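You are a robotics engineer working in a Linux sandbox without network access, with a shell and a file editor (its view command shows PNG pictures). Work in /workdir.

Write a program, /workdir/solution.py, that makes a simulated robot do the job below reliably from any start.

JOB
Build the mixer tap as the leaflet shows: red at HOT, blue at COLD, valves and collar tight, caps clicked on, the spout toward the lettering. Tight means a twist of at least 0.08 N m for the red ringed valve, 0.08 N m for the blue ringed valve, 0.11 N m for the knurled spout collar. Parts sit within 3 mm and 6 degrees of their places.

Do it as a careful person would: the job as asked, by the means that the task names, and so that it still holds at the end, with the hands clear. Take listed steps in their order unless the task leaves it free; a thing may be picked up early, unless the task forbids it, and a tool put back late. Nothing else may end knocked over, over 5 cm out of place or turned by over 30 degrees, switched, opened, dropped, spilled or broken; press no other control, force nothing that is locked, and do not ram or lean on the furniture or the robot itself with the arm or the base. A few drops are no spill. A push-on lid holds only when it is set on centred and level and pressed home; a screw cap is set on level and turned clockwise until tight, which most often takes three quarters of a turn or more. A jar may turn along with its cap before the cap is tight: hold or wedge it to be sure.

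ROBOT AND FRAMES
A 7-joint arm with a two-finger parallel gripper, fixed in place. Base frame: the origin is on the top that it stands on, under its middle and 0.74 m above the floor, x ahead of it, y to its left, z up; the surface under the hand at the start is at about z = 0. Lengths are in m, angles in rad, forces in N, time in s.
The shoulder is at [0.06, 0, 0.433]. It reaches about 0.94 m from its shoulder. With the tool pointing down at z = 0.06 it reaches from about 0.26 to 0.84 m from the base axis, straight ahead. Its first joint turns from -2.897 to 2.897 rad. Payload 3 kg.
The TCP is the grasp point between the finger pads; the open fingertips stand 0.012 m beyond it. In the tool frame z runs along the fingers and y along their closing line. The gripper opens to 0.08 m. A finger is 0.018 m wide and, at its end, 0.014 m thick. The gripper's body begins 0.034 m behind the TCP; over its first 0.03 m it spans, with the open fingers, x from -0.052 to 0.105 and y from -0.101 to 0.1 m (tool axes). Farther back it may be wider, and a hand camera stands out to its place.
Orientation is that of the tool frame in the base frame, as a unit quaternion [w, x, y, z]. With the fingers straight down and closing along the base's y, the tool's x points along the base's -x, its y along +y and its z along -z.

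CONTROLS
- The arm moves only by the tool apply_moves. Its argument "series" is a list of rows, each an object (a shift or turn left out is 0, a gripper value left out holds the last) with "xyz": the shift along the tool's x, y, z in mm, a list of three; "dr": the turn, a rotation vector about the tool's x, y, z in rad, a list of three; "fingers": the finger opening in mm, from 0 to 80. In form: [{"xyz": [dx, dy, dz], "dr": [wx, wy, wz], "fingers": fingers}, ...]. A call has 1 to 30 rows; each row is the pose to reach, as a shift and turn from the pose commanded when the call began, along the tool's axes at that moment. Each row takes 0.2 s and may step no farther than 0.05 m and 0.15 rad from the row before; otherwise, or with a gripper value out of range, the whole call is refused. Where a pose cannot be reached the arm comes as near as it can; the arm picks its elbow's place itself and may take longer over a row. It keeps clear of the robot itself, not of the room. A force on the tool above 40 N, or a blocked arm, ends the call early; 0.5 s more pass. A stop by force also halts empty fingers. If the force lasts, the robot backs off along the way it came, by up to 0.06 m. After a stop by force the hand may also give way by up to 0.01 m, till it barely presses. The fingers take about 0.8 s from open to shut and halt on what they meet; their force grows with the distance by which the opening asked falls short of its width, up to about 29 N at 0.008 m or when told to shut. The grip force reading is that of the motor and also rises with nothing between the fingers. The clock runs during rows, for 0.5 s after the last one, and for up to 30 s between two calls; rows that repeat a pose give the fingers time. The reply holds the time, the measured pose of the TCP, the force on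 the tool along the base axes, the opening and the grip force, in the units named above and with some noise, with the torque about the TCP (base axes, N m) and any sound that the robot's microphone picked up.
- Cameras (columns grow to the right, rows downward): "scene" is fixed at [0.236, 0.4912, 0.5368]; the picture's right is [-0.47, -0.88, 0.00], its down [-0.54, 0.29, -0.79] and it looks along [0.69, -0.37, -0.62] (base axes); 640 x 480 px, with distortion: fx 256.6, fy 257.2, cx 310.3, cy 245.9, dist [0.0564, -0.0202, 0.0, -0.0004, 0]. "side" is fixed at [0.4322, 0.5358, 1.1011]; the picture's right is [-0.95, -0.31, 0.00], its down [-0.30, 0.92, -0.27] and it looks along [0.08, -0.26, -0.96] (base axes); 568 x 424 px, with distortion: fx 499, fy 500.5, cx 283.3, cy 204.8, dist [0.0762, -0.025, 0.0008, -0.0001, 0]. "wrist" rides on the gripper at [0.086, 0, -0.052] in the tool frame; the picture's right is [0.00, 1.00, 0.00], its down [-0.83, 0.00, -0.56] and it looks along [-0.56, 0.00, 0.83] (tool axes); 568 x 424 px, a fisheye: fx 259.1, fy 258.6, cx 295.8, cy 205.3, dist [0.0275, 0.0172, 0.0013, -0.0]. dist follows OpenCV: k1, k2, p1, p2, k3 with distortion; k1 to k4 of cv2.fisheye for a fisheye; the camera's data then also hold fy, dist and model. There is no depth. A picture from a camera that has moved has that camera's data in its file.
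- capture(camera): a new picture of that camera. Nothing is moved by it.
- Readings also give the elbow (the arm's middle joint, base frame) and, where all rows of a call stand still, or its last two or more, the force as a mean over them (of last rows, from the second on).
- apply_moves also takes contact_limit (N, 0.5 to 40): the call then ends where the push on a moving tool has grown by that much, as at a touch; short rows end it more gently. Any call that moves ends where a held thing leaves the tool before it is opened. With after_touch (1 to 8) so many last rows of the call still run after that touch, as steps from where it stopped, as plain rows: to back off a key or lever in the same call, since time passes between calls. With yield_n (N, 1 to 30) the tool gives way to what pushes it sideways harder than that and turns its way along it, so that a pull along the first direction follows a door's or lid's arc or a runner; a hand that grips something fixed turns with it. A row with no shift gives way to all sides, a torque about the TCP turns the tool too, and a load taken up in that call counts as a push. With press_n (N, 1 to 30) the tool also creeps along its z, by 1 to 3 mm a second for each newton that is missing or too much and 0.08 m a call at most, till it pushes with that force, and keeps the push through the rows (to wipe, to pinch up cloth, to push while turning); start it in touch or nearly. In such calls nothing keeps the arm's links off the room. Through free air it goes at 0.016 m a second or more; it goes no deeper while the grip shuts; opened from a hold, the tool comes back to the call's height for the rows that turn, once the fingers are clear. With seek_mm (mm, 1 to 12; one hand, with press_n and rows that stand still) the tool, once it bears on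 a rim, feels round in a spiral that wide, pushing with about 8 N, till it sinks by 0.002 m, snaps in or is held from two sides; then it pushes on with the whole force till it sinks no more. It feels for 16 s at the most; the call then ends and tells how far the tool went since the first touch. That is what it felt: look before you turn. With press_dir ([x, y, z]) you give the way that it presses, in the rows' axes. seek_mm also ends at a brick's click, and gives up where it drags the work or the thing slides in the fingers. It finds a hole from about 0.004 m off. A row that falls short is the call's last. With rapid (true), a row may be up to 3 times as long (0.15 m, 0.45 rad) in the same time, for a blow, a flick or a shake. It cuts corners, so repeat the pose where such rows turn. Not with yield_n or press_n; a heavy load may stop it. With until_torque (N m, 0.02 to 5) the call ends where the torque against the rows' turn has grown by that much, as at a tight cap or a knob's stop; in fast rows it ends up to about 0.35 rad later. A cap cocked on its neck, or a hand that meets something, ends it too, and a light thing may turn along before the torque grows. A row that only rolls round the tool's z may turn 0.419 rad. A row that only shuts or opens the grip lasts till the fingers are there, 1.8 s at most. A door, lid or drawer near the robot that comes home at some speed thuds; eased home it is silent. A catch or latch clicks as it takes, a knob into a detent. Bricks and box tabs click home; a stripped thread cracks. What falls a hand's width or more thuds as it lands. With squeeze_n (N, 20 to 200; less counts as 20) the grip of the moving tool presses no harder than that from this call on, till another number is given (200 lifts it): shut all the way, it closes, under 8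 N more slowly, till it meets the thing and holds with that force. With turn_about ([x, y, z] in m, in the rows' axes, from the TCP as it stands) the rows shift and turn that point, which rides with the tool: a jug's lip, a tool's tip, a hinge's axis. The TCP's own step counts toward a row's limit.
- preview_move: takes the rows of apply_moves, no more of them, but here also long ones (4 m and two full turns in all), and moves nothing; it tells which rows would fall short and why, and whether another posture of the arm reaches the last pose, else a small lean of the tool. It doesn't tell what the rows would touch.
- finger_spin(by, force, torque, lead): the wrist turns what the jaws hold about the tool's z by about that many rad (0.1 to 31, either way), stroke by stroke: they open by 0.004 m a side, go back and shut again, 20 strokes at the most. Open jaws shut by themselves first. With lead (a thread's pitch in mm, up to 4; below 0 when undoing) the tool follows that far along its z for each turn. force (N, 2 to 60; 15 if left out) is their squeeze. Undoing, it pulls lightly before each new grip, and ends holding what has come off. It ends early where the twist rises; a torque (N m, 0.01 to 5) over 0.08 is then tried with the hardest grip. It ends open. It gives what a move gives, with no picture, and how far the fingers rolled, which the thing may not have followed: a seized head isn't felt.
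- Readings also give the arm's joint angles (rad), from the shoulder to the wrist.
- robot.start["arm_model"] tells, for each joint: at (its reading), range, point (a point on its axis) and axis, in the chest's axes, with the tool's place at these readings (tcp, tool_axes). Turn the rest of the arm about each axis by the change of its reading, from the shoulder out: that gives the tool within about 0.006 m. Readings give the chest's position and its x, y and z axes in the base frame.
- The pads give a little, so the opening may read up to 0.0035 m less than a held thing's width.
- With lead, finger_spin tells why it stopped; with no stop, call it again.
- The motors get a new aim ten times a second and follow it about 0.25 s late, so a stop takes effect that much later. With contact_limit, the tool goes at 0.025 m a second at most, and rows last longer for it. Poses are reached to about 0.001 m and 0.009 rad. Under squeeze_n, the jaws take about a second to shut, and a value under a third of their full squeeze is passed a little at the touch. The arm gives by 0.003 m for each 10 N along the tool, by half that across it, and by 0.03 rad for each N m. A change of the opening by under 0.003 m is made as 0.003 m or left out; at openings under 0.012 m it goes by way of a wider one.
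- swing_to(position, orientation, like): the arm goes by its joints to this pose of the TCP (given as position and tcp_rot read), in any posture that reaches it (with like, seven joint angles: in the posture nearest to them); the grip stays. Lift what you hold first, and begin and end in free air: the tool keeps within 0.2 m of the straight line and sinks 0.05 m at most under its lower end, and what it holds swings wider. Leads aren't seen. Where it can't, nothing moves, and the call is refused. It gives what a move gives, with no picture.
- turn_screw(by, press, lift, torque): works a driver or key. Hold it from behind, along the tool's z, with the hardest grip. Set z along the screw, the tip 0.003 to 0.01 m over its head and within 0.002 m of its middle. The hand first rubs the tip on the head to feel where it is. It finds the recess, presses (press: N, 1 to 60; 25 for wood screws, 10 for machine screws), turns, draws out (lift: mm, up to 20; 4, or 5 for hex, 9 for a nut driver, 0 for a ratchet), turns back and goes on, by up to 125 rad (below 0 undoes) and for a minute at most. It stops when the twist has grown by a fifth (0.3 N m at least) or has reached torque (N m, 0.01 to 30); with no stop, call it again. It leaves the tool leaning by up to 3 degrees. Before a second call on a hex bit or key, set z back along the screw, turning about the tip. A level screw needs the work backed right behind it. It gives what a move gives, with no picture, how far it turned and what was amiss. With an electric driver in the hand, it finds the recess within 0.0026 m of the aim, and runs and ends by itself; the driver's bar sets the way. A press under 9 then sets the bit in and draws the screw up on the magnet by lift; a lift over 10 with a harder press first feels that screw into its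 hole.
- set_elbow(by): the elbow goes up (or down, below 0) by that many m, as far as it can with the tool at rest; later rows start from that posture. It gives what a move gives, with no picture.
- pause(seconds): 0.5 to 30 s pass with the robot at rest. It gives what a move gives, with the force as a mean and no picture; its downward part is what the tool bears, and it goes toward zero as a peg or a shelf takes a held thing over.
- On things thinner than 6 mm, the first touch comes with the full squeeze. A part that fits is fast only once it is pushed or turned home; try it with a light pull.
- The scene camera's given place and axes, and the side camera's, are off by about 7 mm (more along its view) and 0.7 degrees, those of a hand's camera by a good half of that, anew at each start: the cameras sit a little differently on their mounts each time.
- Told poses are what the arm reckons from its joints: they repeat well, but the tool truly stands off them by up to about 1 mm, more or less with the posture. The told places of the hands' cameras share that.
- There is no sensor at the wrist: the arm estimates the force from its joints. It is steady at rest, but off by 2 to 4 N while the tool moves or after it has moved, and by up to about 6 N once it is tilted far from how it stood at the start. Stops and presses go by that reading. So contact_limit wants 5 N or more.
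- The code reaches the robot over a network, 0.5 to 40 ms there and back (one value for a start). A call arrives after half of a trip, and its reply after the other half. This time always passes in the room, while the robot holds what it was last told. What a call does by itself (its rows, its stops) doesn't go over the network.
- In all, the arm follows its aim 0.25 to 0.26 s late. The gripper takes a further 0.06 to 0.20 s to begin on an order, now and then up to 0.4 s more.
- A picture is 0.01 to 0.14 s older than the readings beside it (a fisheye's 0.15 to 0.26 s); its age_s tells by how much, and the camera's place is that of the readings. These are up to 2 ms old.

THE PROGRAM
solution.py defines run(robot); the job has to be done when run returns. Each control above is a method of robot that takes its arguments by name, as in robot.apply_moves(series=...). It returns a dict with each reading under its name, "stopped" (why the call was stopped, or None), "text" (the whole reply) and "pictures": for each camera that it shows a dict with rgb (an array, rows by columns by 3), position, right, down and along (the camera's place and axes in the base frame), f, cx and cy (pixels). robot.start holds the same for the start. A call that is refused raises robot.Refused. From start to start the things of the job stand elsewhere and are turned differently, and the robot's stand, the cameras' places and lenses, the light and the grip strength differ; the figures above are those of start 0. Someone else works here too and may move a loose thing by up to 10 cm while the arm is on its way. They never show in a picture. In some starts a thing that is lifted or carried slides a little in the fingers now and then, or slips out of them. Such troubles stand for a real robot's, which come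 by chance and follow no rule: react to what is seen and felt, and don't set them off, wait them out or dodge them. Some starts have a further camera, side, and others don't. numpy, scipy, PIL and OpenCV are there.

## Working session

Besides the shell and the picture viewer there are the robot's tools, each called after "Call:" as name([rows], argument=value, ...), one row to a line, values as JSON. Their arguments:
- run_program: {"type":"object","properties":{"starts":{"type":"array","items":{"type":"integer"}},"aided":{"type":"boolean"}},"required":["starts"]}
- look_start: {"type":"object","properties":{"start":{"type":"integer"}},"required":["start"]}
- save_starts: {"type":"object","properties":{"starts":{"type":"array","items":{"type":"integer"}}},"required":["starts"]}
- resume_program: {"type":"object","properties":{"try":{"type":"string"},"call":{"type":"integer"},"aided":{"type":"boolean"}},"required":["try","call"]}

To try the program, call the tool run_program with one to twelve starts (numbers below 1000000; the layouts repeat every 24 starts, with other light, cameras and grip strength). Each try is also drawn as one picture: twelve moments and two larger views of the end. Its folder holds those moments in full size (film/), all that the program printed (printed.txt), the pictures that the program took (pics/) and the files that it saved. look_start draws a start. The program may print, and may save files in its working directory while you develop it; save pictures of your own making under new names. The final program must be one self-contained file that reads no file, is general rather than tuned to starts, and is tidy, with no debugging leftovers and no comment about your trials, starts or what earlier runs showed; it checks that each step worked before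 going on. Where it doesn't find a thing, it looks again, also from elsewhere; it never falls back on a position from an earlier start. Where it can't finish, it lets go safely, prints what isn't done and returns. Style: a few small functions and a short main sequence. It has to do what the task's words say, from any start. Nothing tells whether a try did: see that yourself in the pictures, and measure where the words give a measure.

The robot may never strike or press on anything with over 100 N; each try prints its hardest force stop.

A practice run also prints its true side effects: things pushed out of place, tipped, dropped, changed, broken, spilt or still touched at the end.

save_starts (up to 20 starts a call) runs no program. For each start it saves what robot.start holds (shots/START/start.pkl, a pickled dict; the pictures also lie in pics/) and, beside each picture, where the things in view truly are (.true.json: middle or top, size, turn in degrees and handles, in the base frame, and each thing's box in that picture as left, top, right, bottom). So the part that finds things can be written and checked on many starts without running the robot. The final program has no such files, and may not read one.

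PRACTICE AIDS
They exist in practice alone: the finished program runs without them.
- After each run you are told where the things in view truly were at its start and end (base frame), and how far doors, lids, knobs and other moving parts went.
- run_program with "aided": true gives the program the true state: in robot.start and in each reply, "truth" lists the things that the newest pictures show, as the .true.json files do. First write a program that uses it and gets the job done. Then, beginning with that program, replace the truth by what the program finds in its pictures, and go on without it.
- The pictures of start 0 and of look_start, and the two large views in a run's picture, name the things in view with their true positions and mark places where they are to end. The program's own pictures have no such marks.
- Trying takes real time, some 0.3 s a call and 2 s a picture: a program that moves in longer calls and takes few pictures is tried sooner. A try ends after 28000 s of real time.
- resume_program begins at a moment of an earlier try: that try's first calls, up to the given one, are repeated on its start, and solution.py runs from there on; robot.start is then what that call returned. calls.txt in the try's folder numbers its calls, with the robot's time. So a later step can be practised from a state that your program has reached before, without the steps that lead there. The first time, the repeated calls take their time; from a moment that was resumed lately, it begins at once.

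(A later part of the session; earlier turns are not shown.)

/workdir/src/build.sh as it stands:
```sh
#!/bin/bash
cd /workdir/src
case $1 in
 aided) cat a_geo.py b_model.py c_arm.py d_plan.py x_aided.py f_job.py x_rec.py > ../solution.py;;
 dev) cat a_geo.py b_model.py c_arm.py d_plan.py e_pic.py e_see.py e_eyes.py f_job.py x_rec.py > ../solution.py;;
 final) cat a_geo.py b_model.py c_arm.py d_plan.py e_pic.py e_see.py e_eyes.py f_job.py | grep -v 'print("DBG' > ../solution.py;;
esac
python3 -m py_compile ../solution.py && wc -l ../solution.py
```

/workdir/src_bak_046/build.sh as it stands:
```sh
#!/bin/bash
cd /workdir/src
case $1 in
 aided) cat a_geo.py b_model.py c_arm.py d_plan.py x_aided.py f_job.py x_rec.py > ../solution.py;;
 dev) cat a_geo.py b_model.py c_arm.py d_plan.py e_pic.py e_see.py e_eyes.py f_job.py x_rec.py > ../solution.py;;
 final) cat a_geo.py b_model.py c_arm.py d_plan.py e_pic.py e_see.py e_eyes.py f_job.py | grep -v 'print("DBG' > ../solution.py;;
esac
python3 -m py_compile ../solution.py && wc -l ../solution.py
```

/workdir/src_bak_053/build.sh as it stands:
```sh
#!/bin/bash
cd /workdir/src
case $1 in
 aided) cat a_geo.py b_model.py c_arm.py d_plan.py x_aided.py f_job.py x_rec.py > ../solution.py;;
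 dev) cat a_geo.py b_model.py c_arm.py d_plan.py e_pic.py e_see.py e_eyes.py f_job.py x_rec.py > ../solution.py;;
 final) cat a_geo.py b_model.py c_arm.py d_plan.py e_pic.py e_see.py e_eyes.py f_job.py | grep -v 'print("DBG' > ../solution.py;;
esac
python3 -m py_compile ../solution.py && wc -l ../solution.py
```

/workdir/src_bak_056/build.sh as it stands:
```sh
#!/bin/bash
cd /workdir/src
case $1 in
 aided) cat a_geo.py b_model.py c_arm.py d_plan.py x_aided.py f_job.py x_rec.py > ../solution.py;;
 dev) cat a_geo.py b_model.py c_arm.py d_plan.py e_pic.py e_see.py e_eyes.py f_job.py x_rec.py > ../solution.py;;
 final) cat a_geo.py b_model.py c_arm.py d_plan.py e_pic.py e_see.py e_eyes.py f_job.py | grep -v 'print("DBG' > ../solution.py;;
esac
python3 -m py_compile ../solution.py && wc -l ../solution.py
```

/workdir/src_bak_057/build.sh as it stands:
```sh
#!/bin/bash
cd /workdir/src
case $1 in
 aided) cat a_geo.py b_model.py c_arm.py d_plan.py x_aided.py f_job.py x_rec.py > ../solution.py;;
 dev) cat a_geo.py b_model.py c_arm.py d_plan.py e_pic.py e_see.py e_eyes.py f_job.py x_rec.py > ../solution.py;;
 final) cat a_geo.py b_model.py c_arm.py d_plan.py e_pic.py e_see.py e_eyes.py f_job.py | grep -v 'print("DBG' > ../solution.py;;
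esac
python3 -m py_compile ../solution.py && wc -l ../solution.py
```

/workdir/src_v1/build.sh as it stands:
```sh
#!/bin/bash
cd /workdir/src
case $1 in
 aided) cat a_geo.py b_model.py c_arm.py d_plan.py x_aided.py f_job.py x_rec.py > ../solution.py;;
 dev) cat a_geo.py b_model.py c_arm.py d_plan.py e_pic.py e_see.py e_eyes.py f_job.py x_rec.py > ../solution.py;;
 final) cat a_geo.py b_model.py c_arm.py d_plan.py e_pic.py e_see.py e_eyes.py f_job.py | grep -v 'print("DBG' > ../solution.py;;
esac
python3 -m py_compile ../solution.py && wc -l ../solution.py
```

Call:
run_program(starts=[167,168,169,170,171,172,173,174,175,176,177,178], aided=false)

```text
start 167: the program ran to its end; ended at 1115 s after 608 calls; force stops 0; side effects: none; picture: runs/058_start167/film.png
truly, at the start (base frame, m): valve shroud middle [0.355, 0.147, 0.012], turned 172.0 degrees; cross handle middle [0.21, 0.195, 0.009], turned 71.0 degrees; valve shroud middle [0.781, 0.316, 0.012], turned -84.0 degrees; cross handle middle [0.52, 0.076, 0.009], turned -23.0 degrees; spout bush middle [0.42, 0.422, 0.02], turned 177.0 degrees; swan neck spout middle [0.766, 0.405, 0.106], turned 90.0 degrees; red ringed valve middle [0.49, 0.465, 0.011], turned 93.0 degrees; red handle cap middle [0.299, 0.312, 0.007], turned 21.0 degrees; blue ringed valve middle [0.572, 0.445, 0.011], turned -90.0 degrees; blue handle cap middle [0.716, 0.357, 0.007], turned 110.0 degrees; knurled spout collar middle [0.804, 0.164, 0.014], turned 180.0 degrees; leaflet middle [0.485, 0.585, 0.133], turned -4.0 degrees
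truly, at the end (base frame, m): valve shroud middle [0.46, 0.27, 0.086], turned -160.0 degrees; cross handle middle [0.46, 0.27, 0.107], turned 89.0 degrees; valve shroud middle [0.64, 0.27, 0.086], turned -130.0 degrees; cross handle middle [0.641, 0.27, 0.107], turned -88.0 degrees; spout bush middle [0.55, 0.27, 0.07], turned 144.0 degrees; swan neck spout middle [0.551, 0.21, 0.163], turned 0.0 degrees; red ringed valve middle [0.46, 0.27, 0.089], turned -1.0 degrees; red handle cap middle [0.46, 0.27, 0.123], turned 7.0 degrees; blue ringed valve middle [0.64, 0.27, 0.089], turned 178.0 degrees; blue handle cap middle [0.64, 0.27, 0.123], turned 95.0 degrees; knurled spout collar middle [0.55, 0.27, 0.082], turned 135.0 degrees; leaflet middle [0.485, 0.585, 0.133], turned -4.0 degrees
Trying again: the shroud slipped out of the fingers
Trying again: the handle cannot be fitted the way it is held
The tap is built.

start 168: the program ran to its end; ended at 851 s after 442 calls; force stops 0; side effects: none; picture: runs/058_start168/film.png
truly, at the start (base frame, m): valve shroud middle [0.819, 0.31, 0.012], turned -178.0 degrees; cross handle middle [0.708, 0.453, 0.009], turned 49.0 degrees; valve shroud middle [0.316, 0.303, 0.012], turned -147.0 degrees; cross handle middle [0.381, 0.237, 0.009], turned 45.0 degrees; spout bush middle [0.459, 0.339, 0.02], turned -56.0 degrees; swan neck spout middle [0.522, -0.05, 0.106], turned -45.0 degrees; red ringed valve middle [0.735, 0.102, 0.011], turned -57.0 degrees; red handle cap middle [0.726, 0.382, 0.007], turned -12.0 degrees; blue ringed valve middle [0.631, 0.118, 0.011], turned -40.0 degrees; blue handle cap middle [0.415, -0.009, 0.007], turned -33.0 degrees; knurled spout collar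 middle [0.435, -0.167, 0.014], turned 111.0 degrees
truly, at the end (base frame, m): valve shroud middle [0.644, 0.262, 0.086], turned 153.0 degrees; cross handle middle [0.644, 0.262, 0.107], turned 43.0 degrees; valve shroud middle [0.516, 0.135, 0.086], turned -147.0 degrees; cross handle middle [0.516, 0.135, 0.107], turned 47.0 degrees; spout bush middle [0.58, 0.198, 0.071], turned -71.0 degrees; swan neck spout middle [0.536, 0.24, 0.163], turned -134.0 degrees; red ringed valve middle [0.643, 0.262, 0.089], turned -135.0 degrees; red handle cap middle [0.643, 0.262, 0.123], turned 3.0 degrees; blue ringed valve middle [0.516, 0.134, 0.089], turned 30.0 degrees; blue handle cap middle [0.516, 0.134, 0.123], turned -17.0 degrees; knurled spout collar middle [0.58, 0.198, 0.082], turned -159.0 degrees
The tap is built.

start 169: the program ran to its end; ended at 948 s after 486 calls; force stops 0; side effects: none; picture: runs/058_start169/film.png
truly, at the start (base frame, m): valve shroud middle [0.524, 0.169, 0.012], turned 124.0 degrees; cross handle middle [0.521, -0.006, 0.009], turned 56.0 degrees; valve shroud middle [0.583, 0.556, 0.012], turned 102.0 degrees; cross handle middle [0.649, 0.272, 0.009], turned 119.0 degrees; spout bush middle [0.334, 0.095, 0.02], turned 143.0 degrees; swan neck spout middle [0.468, 0.545, 0.106], turned 135.0 degrees; red ringed valve middle [0.388, 0.395, 0.011], turned -32.0 degrees; red handle cap middle [0.267, 0.078, 0.007], turned 152.0 degrees; blue ringed valve middle [0.429, 0.44, 0.011], turned -20.0 degrees; blue handle cap middle [0.57, 0.478, 0.007], turned 1.0 degrees; knurled spout collar middle [0.725, 0.439, 0.014], turned -168.0 degrees
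truly, at the end (base frame, m): valve shroud middle [0.347, 0.233, 0.086], turned 153.0 degrees; cross handle middle [0.347, 0.234, 0.107], turned 134.0 degrees; valve shroud middle [0.474, 0.361, 0.086], turned 161.0 degrees; cross handle middle [0.474, 0.36, 0.107], turned 136.0 degrees; spout bush middle [0.41, 0.297, 0.07], turned -170.0 degrees; swan neck spout middle [0.453, 0.254, 0.163], turned 45.0 degrees; red ringed valve middle [0.347, 0.233, 0.089], turned -134.0 degrees; red handle cap middle [0.347, 0.233, 0.123], turned -178.0 degrees; blue ringed valve middle [0.474, 0.361, 0.089], turned -105.0 degrees; blue handle cap middle [0.474, 0.361, 0.123], turned 16.0 degrees; knurled spout collar middle [0.41, 0.297, 0.082], turned 87.0 degrees; leaflet middle [0.139, 0.469, 0.133], turned 51.0 degrees
The tap is built.

start 170: the program ran to its end; ended at 965 s after 493 calls; force stops 0; side effects: none; picture: runs/058_start170/film.png
truly, at the start (base frame, m): valve shroud middle [0.468, 0.34, 0.012], turned 32.0 degrees; cross handle middle [0.839, 0.177, 0.009], turned 109.0 degrees; valve shroud middle [0.331, -0.104, 0.012], turned 106.0 degrees; cross handle middle [0.354, 0.216, 0.009], turned 94.0 degrees; spout bush middle [0.639, 0.379, 0.02], turned -57.0 degrees; swan neck spout middle [0.558, -0.086, 0.106], turned -45.0 degrees; red ringed valve middle [0.705, -0.039, 0.011], turned 94.0 degrees; red handle cap middle [0.778, 0.4, 0.007], turned 37.0 degrees; blue ringed valve middle [0.622, 0.05, 0.011], turned -40.0 degrees; blue handle cap middle [0.485, -0.023, 0.007], turned 147.0 degrees; knurled spout collar middle [0.356, -0.009, 0.014], turned 111.0 degrees; leaflet middle [0.864, -0.053, 0.133], turned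 -131.0 degrees
truly, at the end (base frame, m): valve shroud middle [0.679, 0.226, 0.086], turned -13.0 degrees; cross handle middle [0.679, 0.227, 0.107], turned 47.0 degrees; valve shroud middle [0.552, 0.099, 0.086], turned 151.0 degrees; cross handle middle [0.552, 0.099, 0.107], turned 44.0 degrees; spout bush middle [0.615, 0.163, 0.07], turned -87.0 degrees; swan neck spout middle [0.573, 0.206, 0.163], turned -136.0 degrees; red ringed valve middle [0.679, 0.226, 0.089], turned 16.0 degrees; red handle cap middle [0.679, 0.226, 0.123], turned 23.0 degrees; blue ringed valve middle [0.552, 0.099, 0.089], turned 45.0 degrees; blue handle cap middle [0.552, 0.099, 0.123], turned 162.0 degrees; knurled spout collar middle [0.615, 0.163, 0.082], turned 126.0 degrees
The tap is built.

start 171: the program ran to its end; ended at 1480 s after 751 calls; force stops 0; side effects: none; picture: runs/058_start171/film.png
truly, at the start (base frame, m): valve shroud middle [0.758, -0.303, 0.012], turned 28.0 degrees; cross handle middle [0.796, -0.166, 0.009], turned -180.0 degrees; valve shroud middle [0.09, -0.317, 0.012], turned -116.0 degrees; cross handle middle [0.221, -0.255, 0.009], turned -111.0 degrees; spout bush middle [0.616, -0.102, 0.02], turned -88.0 degrees; swan neck spout middle [0.234, -0.405, 0.106], turned -90.0 degrees; red ringed valve middle [0.545, -0.377, 0.011], turned 37.0 degrees; red handle cap middle [0.577, -0.147, 0.007], turned 140.0 degrees; blue ringed valve middle [0.416, -0.446, 0.011], turned 87.0 degrees; blue handle cap middle [0.221, -0.324, 0.007], turned 103.0 degrees; knurled spout collar middle [0.124, -0.215, 0.014], turned -28.0 degrees; leaflet middle [0.637, -0.605, 0.133], turned -178.0 degrees
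truly, at the end (base frame, m): valve shroud middle [0.54, -0.27, 0.086], turned 88.0 degrees; cross handle middle [0.36, -0.27, 0.107], turned 92.0 degrees; valve shroud middle [0.36, -0.271, 0.086], turned -116.0 degrees; cross handle middle [0.54, -0.27, 0.107], turned -89.0 degrees; spout bush middle [0.45, -0.271, 0.071], turned -150.0 degrees; swan neck spout middle [0.448, -0.209, 0.162], turned -179.0 degrees; red ringed valve middle [0.54, -0.27, 0.089], turned 134.0 degrees; red handle cap middle [0.54, -0.27, 0.123], turned 111.0 degrees; blue ringed valve middle [0.36, -0.27, 0.089], turned -133.0 degrees; blue handle cap middle [0.36, -0.27, 0.123], turned 118.0 degrees; knurled spout collar middle [0.45, -0.27, 0.082], turned 17.0 degrees
Trying again: the shroud slipped out of the fingers
Trying again: the shroud slipped out of the fingers
Trying again: the shroud slipped out of the fingers
Trying again: the shroud slipped out of the fingers
Trying again: the handle slipped out of the fingers
The tap is built.

start 172: the program ran to its end; ended at 1019 s after 544 calls; force stops 0; side effects: none; picture: runs/058_start172/film.png
truly, at the start (base frame, m): valve shroud middle [0.404, 0.18, 0.012], turned -82.0 degrees; cross handle middle [0.489, 0.085, 0.009], turned -51.0 degrees; valve shroud middle [0.696, 0.094, 0.012], turned -75.0 degrees; cross handle middle [0.658, 0.005, 0.009], turned -176.0 degrees; spout bush middle [0.269, 0.252, 0.02], turned -36.0 degrees; swan neck spout middle [0.816, 0.355, 0.106], turned 90.0 degrees; red ringed valve middle [0.52, 0.407, 0.011], turned 117.0 degrees; red handle cap middle [0.366, 0.365, 0.007], turned -136.0 degrees; blue ringed valve middle [0.698, 0.402, 0.011], turned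 -115.0 degrees; blue handle cap middle [0.847, 0.185, 0.007], turned 124.0 degrees; knurled spout collar middle [0.825, 0.002, 0.014], turned 76.0 degrees; leaflet middle [0.515, 0.547, 0.133], turned -1.0 degrees
truly, at the end (base frame, m): valve shroud middle [0.51, 0.22, 0.086], turned -83.0 degrees; cross handle middle [0.51, 0.22, 0.107], turned 0.0 degrees; valve shroud middle [0.69, 0.22, 0.086], turned -60.0 degrees; cross handle middle [0.69, 0.22, 0.107], turned -180.0 degrees; spout bush middle [0.6, 0.22, 0.07], turned -81.0 degrees; swan neck spout middle [0.601, 0.16, 0.163], turned 0.0 degrees; red ringed valve middle [0.51, 0.22, 0.089], turned 4.0 degrees; red handle cap middle [0.51, 0.22, 0.123], turned 179.0 degrees; blue ringed valve middle [0.69, 0.22, 0.089], turned -150.0 degrees; blue handle cap middle [0.69, 0.22, 0.123], turned 94.0 degrees; knurled spout collar middle [0.6, 0.22, 0.082], turned 47.0 degrees
Trying again: the spout slipped out of the fingers
The tap is built.

start 173: the program ran to its end; ended at 2214 s after 916 calls; force stops 0; side effects: none; picture: runs/058_start173/film.png
truly, at the start (base frame, m): valve shroud middle [0.456, 0.039, 0.012], turned -152.0 degrees; cross handle middle [0.275, 0.305, 0.009], turned -148.0 degrees; valve shroud middle [0.544, 0.061, 0.012], turned -57.0 degrees; cross handle middle [0.74, 0.133, 0.009], turned -86.0 degrees; spout bush middle [0.409, 0.102, 0.02], turned -21.0 degrees; swan neck spout middle [0.716, 0.355, 0.106], turned 90.0 degrees; red ringed valve middle [0.465, 0.399, 0.011], turned 93.0 degrees; red handle cap middle [0.275, 0.167, 0.007], turned -114.0 degrees; blue ringed valve middle [0.531, 0.31, 0.011], turned -90.0 degrees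; blue handle cap middle [0.775, 0.266, 0.007], turned 148.0 degrees; knurled spout collar middle [0.792, 0.031, 0.014], turned -42.0 degrees
truly, at the end (base frame, m): valve shroud middle [0.374, 0.009, 0.012], turned -171.0 degrees; cross handle middle [0.275, 0.305, 0.009], turned -148.0 degrees; valve shroud middle [0.59, 0.219, 0.086], turned -43.0 degrees; cross handle middle [0.74, 0.133, 0.009], turned -86.0 degrees; spout bush middle [0.409, 0.102, 0.02], turned -21.0 degrees; swan neck spout middle [0.716, 0.355, 0.106], turned 90.0 degrees; red ringed valve middle [0.41, 0.22, 0.089], turned 172.0 degrees; red handle cap middle [0.275, 0.167, 0.007], turned -114.0 degrees; blue ringed valve middle [0.59, 0.22, 0.089], turned -134.0 degrees; blue handle cap middle [0.775, 0.266, 0.007], turned 148.0 degrees; knurled spout collar middle [0.792, 0.031, 0.014], turned -42.0 degrees
Trying again: the red valve slipped out of the fingers
Trying again: the red valve slipped out of the fingers
Trying again: the shroud is not where it was
Trying again: the shroud is not where it was
Trying again: there is no room to grip the shroud
Trying again: there is no room to grip the shroud
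Trying again: the fingers did not get round the shroud
Trying again: the shroud is not where it was
Trying again: the shroud is not where it was
Trying again: the shroud is not where it was
Stopped: the shroud is not where it was. Not done: shroud at HOT, handle at HOT, handle at COLD, red cap at HOT, blue cap at COLD, bush, collar, spout

start 174: the program ran to its end; ended at 992 s after 528 calls; force stops 0; side effects: none; picture: runs/058_start174/film.png
truly, at the start (base frame, m): valve shroud middle [0.405, 0.421, 0.012], turned -67.0 degrees; cross handle middle [0.728, 0.254, 0.009], turned -144.0 degrees; valve shroud middle [0.288, -0.028, 0.012], turned 125.0 degrees; cross handle middle [0.353, 0.22, 0.009], turned 129.0 degrees; spout bush middle [0.787, 0.436, 0.02], turned -52.0 degrees; swan neck spout middle [0.452, -0.121, 0.106], turned -45.0 degrees; red ringed valve middle [0.646, 0.116, 0.011], turned 81.0 degrees; red handle cap middle [0.762, 0.37, 0.007], turned -35.0 degrees; blue ringed valve middle [0.545, 0.037, 0.011], turned -63.0 degrees; blue handle cap middle [0.378, -0.072, 0.007], turned 106.0 degrees; knurled spout collar middle [0.299, -0.187, 0.014], turned -61.0 degrees
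truly, at the end (base frame, m): valve shroud middle [0.573, 0.191, 0.086], turned -126.0 degrees; cross handle middle [0.573, 0.191, 0.107], turned -135.0 degrees; valve shroud middle [0.445, 0.064, 0.086], turned 144.0 degrees; cross handle middle [0.446, 0.064, 0.107], turned 133.0 degrees; spout bush middle [0.509, 0.127, 0.071], turned 113.0 degrees; swan neck spout middle [0.466, 0.169, 0.163], turned -134.0 degrees; red ringed valve middle [0.573, 0.191, 0.089], turned -117.0 degrees; red handle cap middle [0.573, 0.191, 0.123], turned -20.0 degrees; blue ringed valve middle [0.445, 0.064, 0.089], turned -90.0 degrees; blue handle cap middle [0.445, 0.064, 0.123], turned 166.0 degrees; knurled spout collar middle [0.509, 0.127, 0.082], turned -15.0 degrees
Trying again: the handle slipped out of the fingers
Trying again: the spout slipped out of the fingers
The tap is built.

start 175: the program ran to its end; ended at 870 s after 445 calls; force stops 0; side effects: none; picture: runs/058_start175/film.png
truly, at the start (base frame, m): valve shroud middle [0.776, 0.122, 0.012], turned 138.0 degrees; cross handle middle [0.577, 0.389, 0.009], turned 174.0 degrees; valve shroud middle [0.396, -0.196, 0.012], turned 7.0 degrees; cross handle middle [0.522, 0.291, 0.009], turned 74.0 degrees; spout bush middle [0.827, 0.328, 0.02], turned -136.0 degrees; swan neck spout middle [0.522, -0.121, 0.106], turned -45.0 degrees; red ringed valve middle [0.704, 0.06, 0.051], turned -135.0 degrees; red handle cap middle [0.841, 0.286, 0.007], turned -146.0 degrees; blue ringed valve middle [0.7, -0.013, 0.011], turned 117.0 degrees; blue handle cap middle [0.362, 0.029, 0.007], turned -126.0 degrees; knurled spout collar middle [0.328, 0.099, 0.014], turned -161.0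 degrees
truly, at the end (base frame, m): valve shroud middle [0.644, 0.191, 0.086], turned 168.0 degrees; cross handle middle [0.644, 0.191, 0.107], turned 134.0 degrees; valve shroud middle [0.517, 0.063, 0.086], turned 112.0 degrees; cross handle middle [0.517, 0.064, 0.107], turned 45.0 degrees; spout bush middle [0.58, 0.127, 0.071], turned 105.0 degrees; swan neck spout middle [0.536, 0.17, 0.162], turned -134.0 degrees; red ringed valve middle [0.643, 0.191, 0.089], turned -105.0 degrees; red handle cap middle [0.643, 0.191, 0.123], turned -132.0 degrees; blue ringed valve middle [0.516, 0.064, 0.089], turned -109.0 degrees; blue handle cap middle [0.516, 0.064, 0.123], turned -126.0 degrees; knurled spout collar middle [0.58, 0.127, 0.082], turned -161.0 degrees
The tap is built.

start 176: the program ran to its end; ended at 1080 s after 577 calls; force stops 0; side effects: none; picture: runs/058_start176/film.png
truly, at the start (base frame, m): valve shroud middle [0.11, 0.45, 0.012], turned 42.0 degrees; cross handle middle [0.189, 0.141, 0.009], turned -91.0 degrees; valve shroud middle [0.734, 0.361, 0.012], turned -5.0 degrees; cross handle middle [0.499, 0.175, 0.009], turned 81.0 degrees; spout bush middle [0.403, 0.158, 0.02], turned 150.0 degrees; swan neck spout middle [0.616, 0.455, 0.106], turned 90.0 degrees; red ringed valve middle [0.39, 0.512, 0.011], turned 111.0 degrees; red handle cap middle [0.145, 0.286, 0.007], turned 101.0 degrees; blue ringed valve middle [0.442, 0.516, 0.011], turned -56.0 degrees; blue handle cap middle [0.661, 0.389, 0.007], turned -42.0 degrees; knurled spout collar middle [0.657, 0.302, 0.014], turned 27.0 degrees
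truly, at the end (base frame, m): valve shroud middle [0.31, 0.32, 0.086], turned -2.0 degrees; cross handle middle [0.31, 0.32, 0.107], turned -91.0 degrees; valve shroud middle [0.49, 0.32, 0.086], turned 85.0 degrees; cross handle middle [0.49, 0.32, 0.107], turned 90.0 degrees; spout bush middle [0.4, 0.32, 0.071], turned 135.0 degrees; swan neck spout middle [0.4, 0.26, 0.163], turned 0.0 degrees; red ringed valve middle [0.31, 0.32, 0.089], turned 15.0 degrees; red handle cap middle [0.31, 0.32, 0.123], turned 101.0 degrees; blue ringed valve middle [0.49, 0.32, 0.089], turned -105.0 degrees; blue handle cap middle [0.49, 0.32, 0.123], turned -73.0 degrees; knurled spout collar middle [0.4, 0.32, 0.082], turned 2.0 degrees
Trying again: the fingers did not get round the blue valve
The tap is built.

start 177: the program ran to its end; ended at 897 s after 489 calls; force stops 0; side effects: none; picture: runs/058_start177/film.png
truly, at the start (base frame, m): valve shroud middle [0.813, 0.085, 0.012], turned -178.0 degrees; cross handle middle [0.432, 0.345, 0.009], turned -116.0 degrees; valve shroud middle [0.462, 0.208, 0.012], turned -86.0 degrees; cross handle middle [0.345, 0.051, 0.009], turned 52.0 degrees; spout bush middle [0.631, 0.313, 0.02], turned -161.0 degrees; swan neck spout middle [0.522, -0.121, 0.106], turned -45.0 degrees; red ringed valve middle [0.755, 0.035, 0.011], turned -74.0 degrees; red handle cap middle [0.756, 0.241, 0.007], turned 173.0 degrees; blue ringed valve middle [0.691, -0.032, 0.011], turned 109.0 degrees; blue handle cap middle [0.405, 0.006, 0.007], turned -71.0 degrees; knurled spout collar middle [0.43, -0.076, 0.014], turned 36.0 degrees
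truly, at the end (base frame, m): valve shroud middle [0.644, 0.191, 0.086], turned -118.0 degrees; cross handle middle [0.644, 0.191, 0.107], turned -136.0 degrees; valve shroud middle [0.517, 0.064, 0.086], turned -101.0 degrees; cross handle middle [0.516, 0.064, 0.107], turned 45.0 degrees; spout bush middle [0.58, 0.127, 0.071], turned 166.0 degrees; swan neck spout middle [0.536, 0.17, 0.162], turned -135.0 degrees; red ringed valve middle [0.643, 0.191, 0.089], turned -63.0 degrees; red handle cap middle [0.643, 0.191, 0.123], turned 128.0 degrees; blue ringed valve middle [0.516, 0.064, 0.089], turned -90.0 degrees; blue handle cap middle [0.516, 0.064, 0.123], turned -56.0 degrees; knurled spout collar middle [0.58, 0.127, 0.082], turned 68.0 degrees
Trying again: the red valve slipped out of the fingers
The tap is built.

start 178: the program ran to its end; ended at 1410 s after 683 calls; force stops 0; side effects: none; picture: runs/058_start178/film.png
truly, at the start (base frame, m): valve shroud middle [0.241, 0.072, 0.012], turned 129.0 degrees; cross handle middle [0.359, 0.125, 0.009], turned -63.0 degrees; valve shroud middle [0.833, 0.002, 0.012], turned 47.0 degrees; cross handle middle [0.646, -0.019, 0.009], turned -143.0 degrees; spout bush middle [0.503, -0.015, 0.02], turned 148.0 degrees; swan neck spout middle [0.816, 0.255, 0.106], turned 90.0 degrees; red ringed valve middle [0.615, 0.307, 0.011], turned 55.0 degrees; red handle cap middle [0.29, 0.213, 0.007], turned 149.0 degrees; blue ringed valve middle [0.63, 0.255, 0.051], turned 0.0 degrees; blue handle cap middle [0.851, 0.147, 0.007], turned -161.0 degrees; knurled spout collar middle [0.857, 0.2, 0.014], turned -7.0 degrees
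truly, at the end (base frame, m): valve shroud middle [0.51, 0.12, 0.086], turned 133.0 degrees; cross handle middle [0.51, 0.12, 0.107], turned -88.0 degrees; valve shroud middle [0.69, 0.121, 0.086], turned 150.0 degrees; cross handle middle [0.69, 0.12, 0.107], turned -90.0 degrees; spout bush middle [0.6, 0.12, 0.071], turned 162.0 degrees; swan neck spout middle [0.601, 0.06, 0.163], turned 1.0 degrees; red ringed valve middle [0.51, 0.12, 0.089], turned -14.0 degrees; red handle cap middle [0.51, 0.12, 0.123], turned 119.0 degrees; blue ringed valve middle [0.69, 0.12, 0.089], turned -40.0 degrees; blue handle cap middle [0.69, 0.12, 0.123], turned 154.0 degrees; knurled spout collar middle [0.6, 0.12, 0.082], turned -2.0 degrees
Trying again: there is no room to grip the collar
Trying again: there is no room to grip the collar
The tap is built.
```

```bash
cd /workdir; cp solution.py tmp/solution_058.py; ls runs/058_start173 runs/058_start173/film; ls runs/058_start173/pics | wc -l; head -5 runs/058_start173/calls.txt; cat runs/058_start173/printed.txt | head -20
```

```text
runs/058_start173:
calls.txt
film
film.png
pics
printed.txt
solution.py

runs/058_start173/film:
00_0s.png
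01_36s.png
02_97s.png
03_143s.png
04_286s.png
05_493s.png
06_720s.png
07_1133s.png
08_1332s.png
09_1565s.png
10_1930s.png
11_2214s.png
456
1 1.1 s pause
2 1.1 s capture
3 5.5 s apply_moves
4 6.5 s pause
5 6.5 s capture
Trying again: the red valve slipped out of the fingers
Trying again: the red valve slipped out of the fingers
Trying again: the shroud is not where it was
Trying again: the shroud is not where it was
Trying again: there is no room to grip the shroud
Trying again: there is no room to grip the shroud
Trying again: the fingers did not get round the shroud
Trying again: the shroud is not where it was
Trying again: the shroud is not where it was
Trying again: the shroud is not where it was
Stopped: the shroud is not where it was. Not done: shroud at HOT, handle at HOT, handle at COLD, red cap at HOT, blue cap at COLD, bush, collar, spout
```

View /workdir/runs/058_start173/film.png

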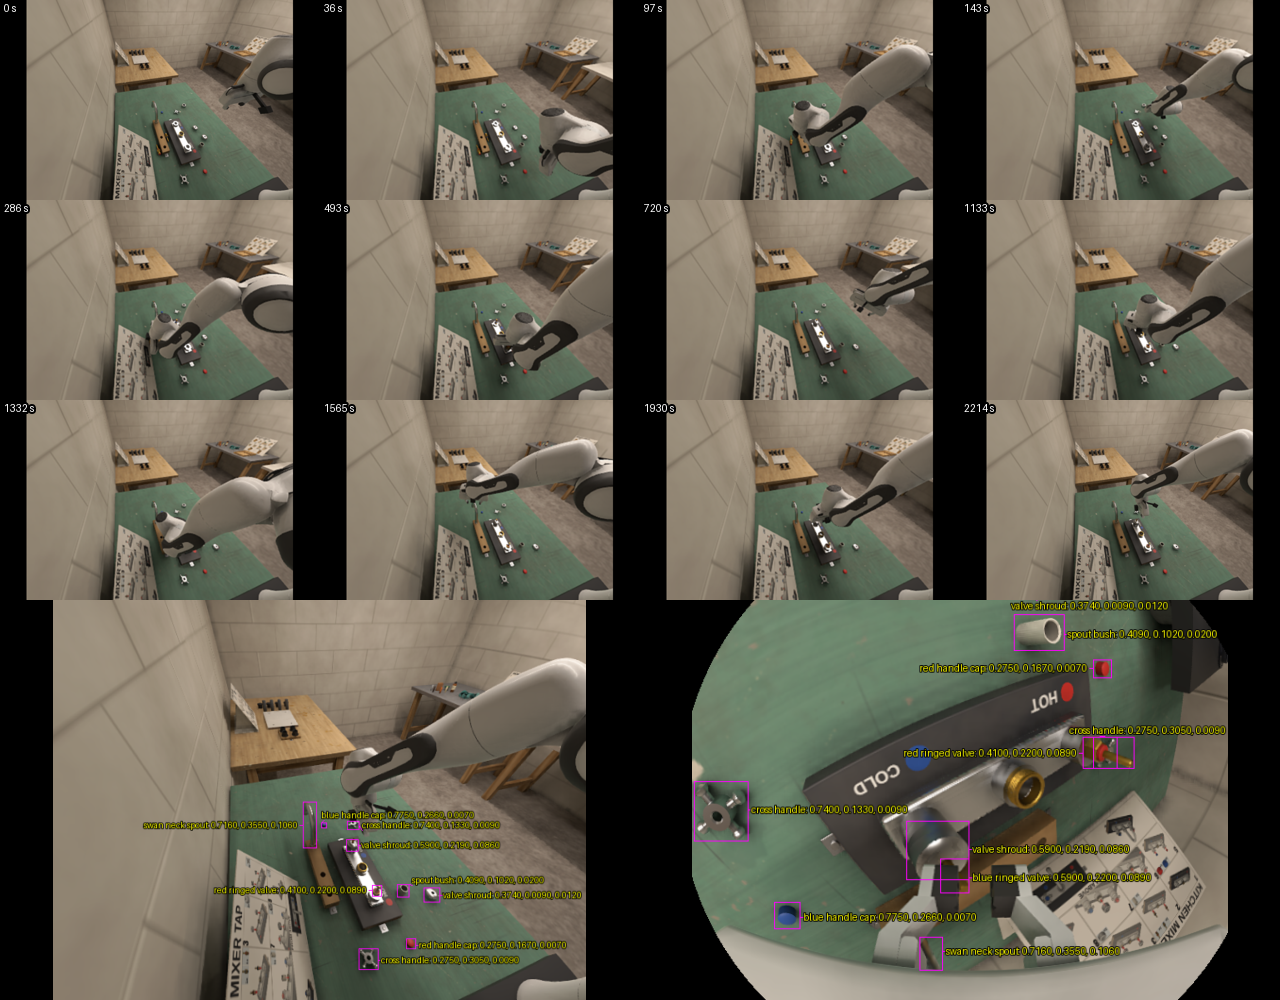

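```bash
cd /workdir && src/build.sh dev
```

```text
2075 ../solution.py
```

Call:
run_program(starts=[173,171,178,167], aided=true)

```text
start 173: the program ran to its end; ended at 978 s after 523 calls; force stops 0; side effects: none; picture: runs/059_start173/film.png
truly, at the start (base frame, m): valve shroud middle [0.456, 0.039, 0.012], turned -152.0 degrees; cross handle middle [0.275, 0.305, 0.009], turned -148.0 degrees; valve shroud middle [0.544, 0.061, 0.012], turned -57.0 degrees; cross handle middle [0.74, 0.133, 0.009], turned -86.0 degrees; spout bush middle [0.409, 0.102, 0.02], turned -21.0 degrees; swan neck spout middle [0.716, 0.355, 0.106], turned 90.0 degrees; red ringed valve middle [0.465, 0.399, 0.011], turned 93.0 degrees; red handle cap middle [0.275, 0.167, 0.007], turned -114.0 degrees; blue ringed valve middle [0.531, 0.31, 0.011], turned -90.0 degrees; blue handle cap middle [0.775, 0.266, 0.007], turned 148.0 degrees; knurled spout collar middle [0.792, 0.031, 0.014], turned -42.0 degrees
truly, at the end (base frame, m): valve shroud middle [0.41, 0.22, 0.086], turned -138.0 degrees; cross handle middle [0.41, 0.22, 0.107], turned -180.0 degrees; valve shroud middle [0.591, 0.22, 0.086], turned -27.0 degrees; cross handle middle [0.59, 0.22, 0.107], turned -91.0 degrees; spout bush middle [0.5, 0.22, 0.07], turned 65.0 degrees; swan neck spout middle [0.501, 0.16, 0.163], turned 0.0 degrees; red ringed valve middle [0.41, 0.22, 0.089], turned 0.0 degrees; red handle cap middle [0.41, 0.22, 0.123], turned -130.0 degrees; blue ringed valve middle [0.59, 0.22, 0.089], turned -124.0 degrees; blue handle cap middle [0.59, 0.22, 0.123], turned 132.0 degrees; knurled spout collar middle [0.5, 0.22, 0.082], turned 48.0 degrees
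Trying again: the handle slipped out of the fingers
Trying again: the bush is not where it was
The tap is built. | cpu 94

start 171: the program ran to its end; ended at 1099 s after 555 calls; force stops 0; side effects: none; picture: runs/059_start171/film.png
truly, at the start (base frame, m): valve shroud middle [0.758, -0.303, 0.012], turned 28.0 degrees; cross handle middle [0.796, -0.166, 0.009], turned -180.0 degrees; valve shroud middle [0.09, -0.317, 0.012], turned -116.0 degrees; cross handle middle [0.221, -0.255, 0.009], turned -111.0 degrees; spout bush middle [0.616, -0.102, 0.02], turned -88.0 degrees; swan neck spout middle [0.234, -0.405, 0.106], turned -90.0 degrees; red ringed valve middle [0.545, -0.377, 0.011], turned 37.0 degrees; red handle cap middle [0.577, -0.147, 0.007], turned 140.0 degrees; blue ringed valve middle [0.416, -0.446, 0.011], turned 87.0 degrees; blue handle cap middle [0.221, -0.324, 0.007], turned 103.0 degrees; knurled spout collar middle [0.124, -0.215, 0.014], turned -28.0 degrees; leaflet middle [0.637, -0.605, 0.133], turned -178.0 degrees
truly, at the end (base frame, m): valve shroud middle [0.54, -0.271, 0.086], turned 88.0 degrees; cross handle middle [0.54, -0.27, 0.107], turned -180.0 degrees; valve shroud middle [0.359, -0.27, 0.086], turned -42.0 degrees; cross handle middle [0.36, -0.27, 0.107], turned 179.0 degrees; spout bush middle [0.45, -0.271, 0.071], turned -89.0 degrees; swan neck spout middle [0.45, -0.21, 0.163], turned -180.0 degrees; red ringed valve middle [0.54, -0.27, 0.089], turned 125.0 degrees; red handle cap middle [0.54, -0.27, 0.123], turned 125.0 degrees; blue ringed valve middle [0.36, -0.27, 0.089], turned -132.0 degrees; blue handle cap middle [0.36, -0.27, 0.123], turned 178.0 degrees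; knurled spout collar middle [0.45, -0.27, 0.082], turned -15.0 degrees
Trying again: the fingers did not get round the blue valve
Trying again: the collar slipped out of the fingers
The tap is built. | cpu 113

start 178: the program ran to its end; ended at 1911 s after 958 calls; force stops 0; side effects: none; picture: runs/059_start178/film.png
truly, at the start (base frame, m): valve shroud middle [0.241, 0.072, 0.012], turned 129.0 degrees; cross handle middle [0.359, 0.125, 0.009], turned -63.0 degrees; valve shroud middle [0.833, 0.002, 0.012], turned 47.0 degrees; cross handle middle [0.646, -0.019, 0.009], turned -143.0 degrees; spout bush middle [0.503, -0.015, 0.02], turned 148.0 degrees; swan neck spout middle [0.816, 0.255, 0.106], turned 90.0 degrees; red ringed valve middle [0.615, 0.307, 0.011], turned 55.0 degrees; red handle cap middle [0.29, 0.213, 0.007], turned 149.0 degrees; blue ringed valve middle [0.63, 0.255, 0.051], turned 0.0 degrees; blue handle cap middle [0.851, 0.147, 0.007], turned -161.0 degrees; knurled spout collar middle [0.857, 0.2, 0.014], turned -7.0 degrees
truly, at the end (base frame, m): valve shroud middle [0.51, 0.119, 0.086], turned 100.0 degrees; cross handle middle [0.51, 0.12, 0.107], turned -89.0 degrees; valve shroud middle [0.69, 0.12, 0.086], turned 120.0 degrees; cross handle middle [0.69, 0.12, 0.107], turned -91.0 degrees; spout bush middle [0.6, 0.12, 0.07], turned -10.0 degrees; swan neck spout middle [0.599, 0.06, 0.163], turned -1.0 degrees; red ringed valve middle [0.51, 0.12, 0.089], turned -45.0 degrees; red handle cap middle [0.51, 0.12, 0.123], turned 134.0 degrees; blue ringed valve middle [0.69, 0.12, 0.089], turned -12.0 degrees; blue handle cap middle [0.69, 0.12, 0.123], turned 153.0 degrees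; knurled spout collar middle [0.6, 0.12, 0.082], turned -5.0 degrees
Trying again: there is no room to grip the collar
Trying again: there is no room to grip the collar
Trying again: there is no room to grip the collar
The tap is built. | cpu 220

start 167: the program ran to its end; ended at 959 s after 508 calls; force stops 0; side effects: none; picture: runs/059_start167/film.png
truly, at the start (base frame, m): valve shroud middle [0.355, 0.147, 0.012], turned 172.0 degrees; cross handle middle [0.21, 0.195, 0.009], turned 71.0 degrees; valve shroud middle [0.781, 0.316, 0.012], turned -84.0 degrees; cross handle middle [0.52, 0.076, 0.009], turned -23.0 degrees; spout bush middle [0.42, 0.422, 0.02], turned 177.0 degrees; swan neck spout middle [0.766, 0.405, 0.106], turned 90.0 degrees; red ringed valve middle [0.49, 0.465, 0.011], turned 93.0 degrees; red handle cap middle [0.299, 0.312, 0.007], turned 21.0 degrees; blue ringed valve middle [0.572, 0.445, 0.011], turned -90.0 degrees; blue handle cap middle [0.716, 0.357, 0.007], turned 110.0 degrees; knurled spout collar middle [0.804, 0.164, 0.014], turned 180.0 degrees; leaflet middle [0.485, 0.585, 0.133], turned -4.0 degrees
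truly, at the end (base frame, m): valve shroud middle [0.46, 0.27, 0.086], turned -173.0 degrees; cross handle middle [0.46, 0.27, 0.107], turned -92.0 degrees; valve shroud middle [0.64, 0.27, 0.086], turned -39.0 degrees; cross handle middle [0.64, 0.27, 0.107], turned -1.0 degrees; spout bush middle [0.55, 0.27, 0.07], turned 138.0 degrees; swan neck spout middle [0.55, 0.21, 0.163], turned 0.0 degrees; red ringed valve middle [0.46, 0.27, 0.089], turned 0.0 degrees; red handle cap middle [0.46, 0.27, 0.123], turned -10.0 degrees; blue ringed valve middle [0.64, 0.27, 0.089], turned 179.0 degrees; blue handle cap middle [0.64, 0.27, 0.123], turned 95.0 degrees; knurled spout collar middle [0.55, 0.27, 0.082], turned -105.0 degrees
The tap is built. | cpu 74
```

```bash
cd /workdir && sed -n '/== collar/,/== spout/p' runs/059_start178/log.txt | cut -c1-150 | head -120
```

```text
DBG == collar 922.2
[105]DBG found collar 0.72 [856. 200.  16.] 0
DBG plan inf inf
DBG slide plan 5.0
[106]DBG refit collar 0.76 [ 0.1 -0.7  0. ]
DBG slid [ 0.1  0.2 -4.7] [   0. -100.    0.]
[107]DBG found collar 0.64 [856. 200.  16.] 0
DBG plan inf inf
DBG slide plan 4.5
[108]DBG refit collar 0.76 [ 0.5 -0.3  0. ]
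DBG slid [ 0.8  0.4 -4.4] [   0. -100.    0.]
[109]DBG found collar 0.65 [856. 200.  16.] 0
DBG plan inf inf
DBG slide plan 4.5
[110]DBG refit collar 0.76 [ 0.3 -0.4  0. ]
DBG slid [ 0.6  0.1 -4.1] [   0. -100.    0.]
[111]DBG found collar 0.64 [857. 200.  16.] 0
DBG plan inf inf
DBG slide plan 4.5
[112]DBG refit collar 0.77 [ 0.  -0.7  0. ]
DBG slid [ 0.3  0.1 -4.7] [   0. -100.    0.]
[113]DBG found collar 0.64 [857. 200.  16.] 0
DBG plan inf inf
DBG slide plan 4.5
[114]DBG refit collar 0.75 [ 0.2 -0.6  0. ]
DBG slid [ 1.2 -0.3 -4.1] [   0. -100.    0.]
[115]DBG found collar 0.61 [858. 199.  16.] 0
DBG plan inf inf
DBG slide plan 4.6
[116]DBG refit collar 0.77 [0.4 0.1 0. ]
DBG slid [ 1.3  0.3 -4.2] [   0. -100.    0.]
Trying again: there is no room to grip the collar
DBG == collar 1093.1
[117][118]DBG found collar 0.71 [858. 200.  16.] 0
DBG plan inf inf
DBG slide plan 5.0
[119]DBG refit collar 0.76 [ 0.6 -0.3  0. ]
DBG slid [ 0.7 -0.1 -4.3] [   0. -100.    0.]
[120][121]DBG found collar 0.71 [858. 200.  16.] 0
DBG plan inf inf
DBG slide plan 5.1
[122]DBG refit collar 0.76 [ 0.3 -0.2  0. ]
DBG slid [ 0.3  0.  -4.7] [   0. -100.    0.]
[123][124]DBG found collar 0.71 [859. 199.  16.] 0
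DBG plan inf inf
DBG slide plan 5.1
[125]DBG refit collar 0.76 [-0.2 -0.5  0. ]
DBG slid [ 0.4  0.  -4.6] [   0. -100.    0.]
[126][127]DBG found collar 0.72 [859. 200.  16.] 0
DBG plan inf inf
DBG slide plan 5.1
[128]DBG refit collar 0.76 [ 0.2 -0.3  0. ]
DBG slid [ 0.4 -0.8 -4.6] [   0. -100.    0.]
[129][130]DBG found collar 0.7 [859. 200.  16.] 0
DBG plan inf inf
DBG slide plan 5.1
[131]DBG refit collar 0.77 [ 0.3 -0.1  0. ]
DBG slid [ 1.2 -0.8 -4.4] [   0. -100.    0.]
[132][133]DBG found collar 0.73 [860. 199.  16.] 0
DBG plan inf inf
DBG slide plan 5.1
[134]DBG refit collar 0.77 [ 0.2 -0.2  0. ]
DBG slid [ 0.9 -0.1 -4.4] [   0. -100.    0.]
Trying again: there is no room to grip the collar
DBG == collar 1325.5
[135][136]DBG found collar 0.72 [861. 200.  16.] 0
DBG plan inf inf
DBG slide plan 5.2
[137]DBG refit collar 0.77 [ 0.1 -0.2  0. ]
DBG slid [ 0.8 -0.4 -4.2] [   0. -100.    0.]
[138][139]DBG found collar 0.7 [861. 200.  16.] 0
DBG plan inf inf
DBG slide plan 5.4
[140]DBG refit collar 0.76 [ 0.2 -0.5  0. ]
DBG slid [ 0.2  0.6 -4.5] [   0. -100.    0.]
[141][142]DBG found collar 0.71 [861. 199.  16.] 0
DBG plan inf inf
DBG slide plan 5.3
[143]DBG refit collar 0.76 [ 0.3 -0.   0. ]
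DBG slid [ 0.6  0.2 -4.5] [   0. -100.    0.]
[144][145]DBG found collar 0.72 [862. 200.  16.] 0
DBG plan inf inf
DBG slide plan 5.6
[146]DBG refit collar 0.77 [ 0.3 -0.3  0. ]
DBG slid [-0.2  0.5 -4.7] [   0. -100.    0.]
[147][148]DBG found collar 0.72 [862. 200.  16.] 0
DBG plan inf inf
DBG slide plan 5.7
[149]DBG refit collar 0.77 [ 0.4 -0.1  0. ]
DBG slid [ 0.1 -0.4 -4.5] [   0. -100.    0.]
[150][151]DBG found collar 0.69 [863. 200.  16.] 0
DBG plan inf inf
DBG slide plan 5.8
[152]DBG refit collar 0.76 [ 0.4 -0.2  0. ]
DBG slid [ 0.2  0.3 -4.7] [   0. -100.    0.]
Trying again: there is no room to grip the collar
DBG == collar 1562.1
[153][154][155][156][157][158]DBG elbow 122 57
[159]DBG new collar [863. 200.  16.] 0.73
[160][161]DBG found collar 0.71 [863. 200.  16.] 0
DBG plan inf inf
DBG slide plan 5.9
[162]DBG refit collar 0.77 [ 0.4 -0.5  0. ]
DBG slid [ 0.3 -0.  -4.3] [   0. -100.    0.]
[163][164]DBG found collar 0.72 [864. 200.  16.] 0
DBG plan inf inf
DBG slide plan 6.1
[165]DBG refit collar 0.71 [-0.1 -0.7  0. ]
DBG slid [-26.6 -65.5  -0.7] [-26.8 -64.7   0. ]
[166][167]DBG gone shroud [715. 185.  20.] 0.0
DBG found collar 0.7 [837. 135.  16.] 0
DBG plan 0.7 inf
[168]DBG refit collar 0.72 [-0.2 -0.1  0. ]
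DBG grip collar 41.6 42 cost 0.7 tilt 10 [ 0.1  1.4  0.2  0.9 -0.1  0.7 -0.3]
[169]DBG hand 0.64 [-0.3 -0.2 -0.2] [-0.2 -0.1  0. ]
[170]DBG hand 0.6 [ 0.4 -0.3 -0.2] [-0.   0.2  0. ]
DBG aim [ 0.2 -0.1  0.4]
DBG foot [-0.3 -0.   0.2] tilt 10 [ 0.1  0.6  0.1  2.2 -0.1  0.1 -0.2]
[171]DBG hand 0.62 [ 0.2  0.1 -0. ] [-0.  0.  0.]
[172]DBG aim [ 0.1 -0.4  0.8]
```

```bash
cd /workdir && ls runs/058_start173/pics | head -8; ls runs/058_start173/pics | tail -4; cat runs/058_start173/pics/$(ls runs/058_start173/pics | grep json | sed -n 10p); sed -n '/^def load/,/^def /p' tmp/vis.py; grep -c capture runs/058_start173/calls.txt
```

```text
000_scene.json
000_scene.png
000_side.json
000_side.png
000_wrist.json
000_wrist.png
002_wrist.json
002_wrist.png
970_wrist.json
970_wrist.png
974_wrist.json
974_wrist.png
{"position": [0.2051, 0.0779, 0.2692], "right": [-0.3839, 0.9234, -0.0038], "down": [0.9187, 0.3823, 0.0994], "along": [0.0933, 0.0348, -0.995], "f": 259.1, "cx": 295.8, "cy": 205.3, "fy": 258.6, "dist": [0.0275, 0.0172, 0.0013, -0.0], "model": "fisheye", "age_s": 0.221}def load(path):
    path=path.replace('.png','')
    p=json.load(open(path+'.json'))
    for k in('position','right','down','along','dist'): p[k]=np.array(p[k],float)
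    p['rgb']=cv2.imread(path+'.png')[:,:,::-1].copy(); return p
def project(pic,P):
225
```

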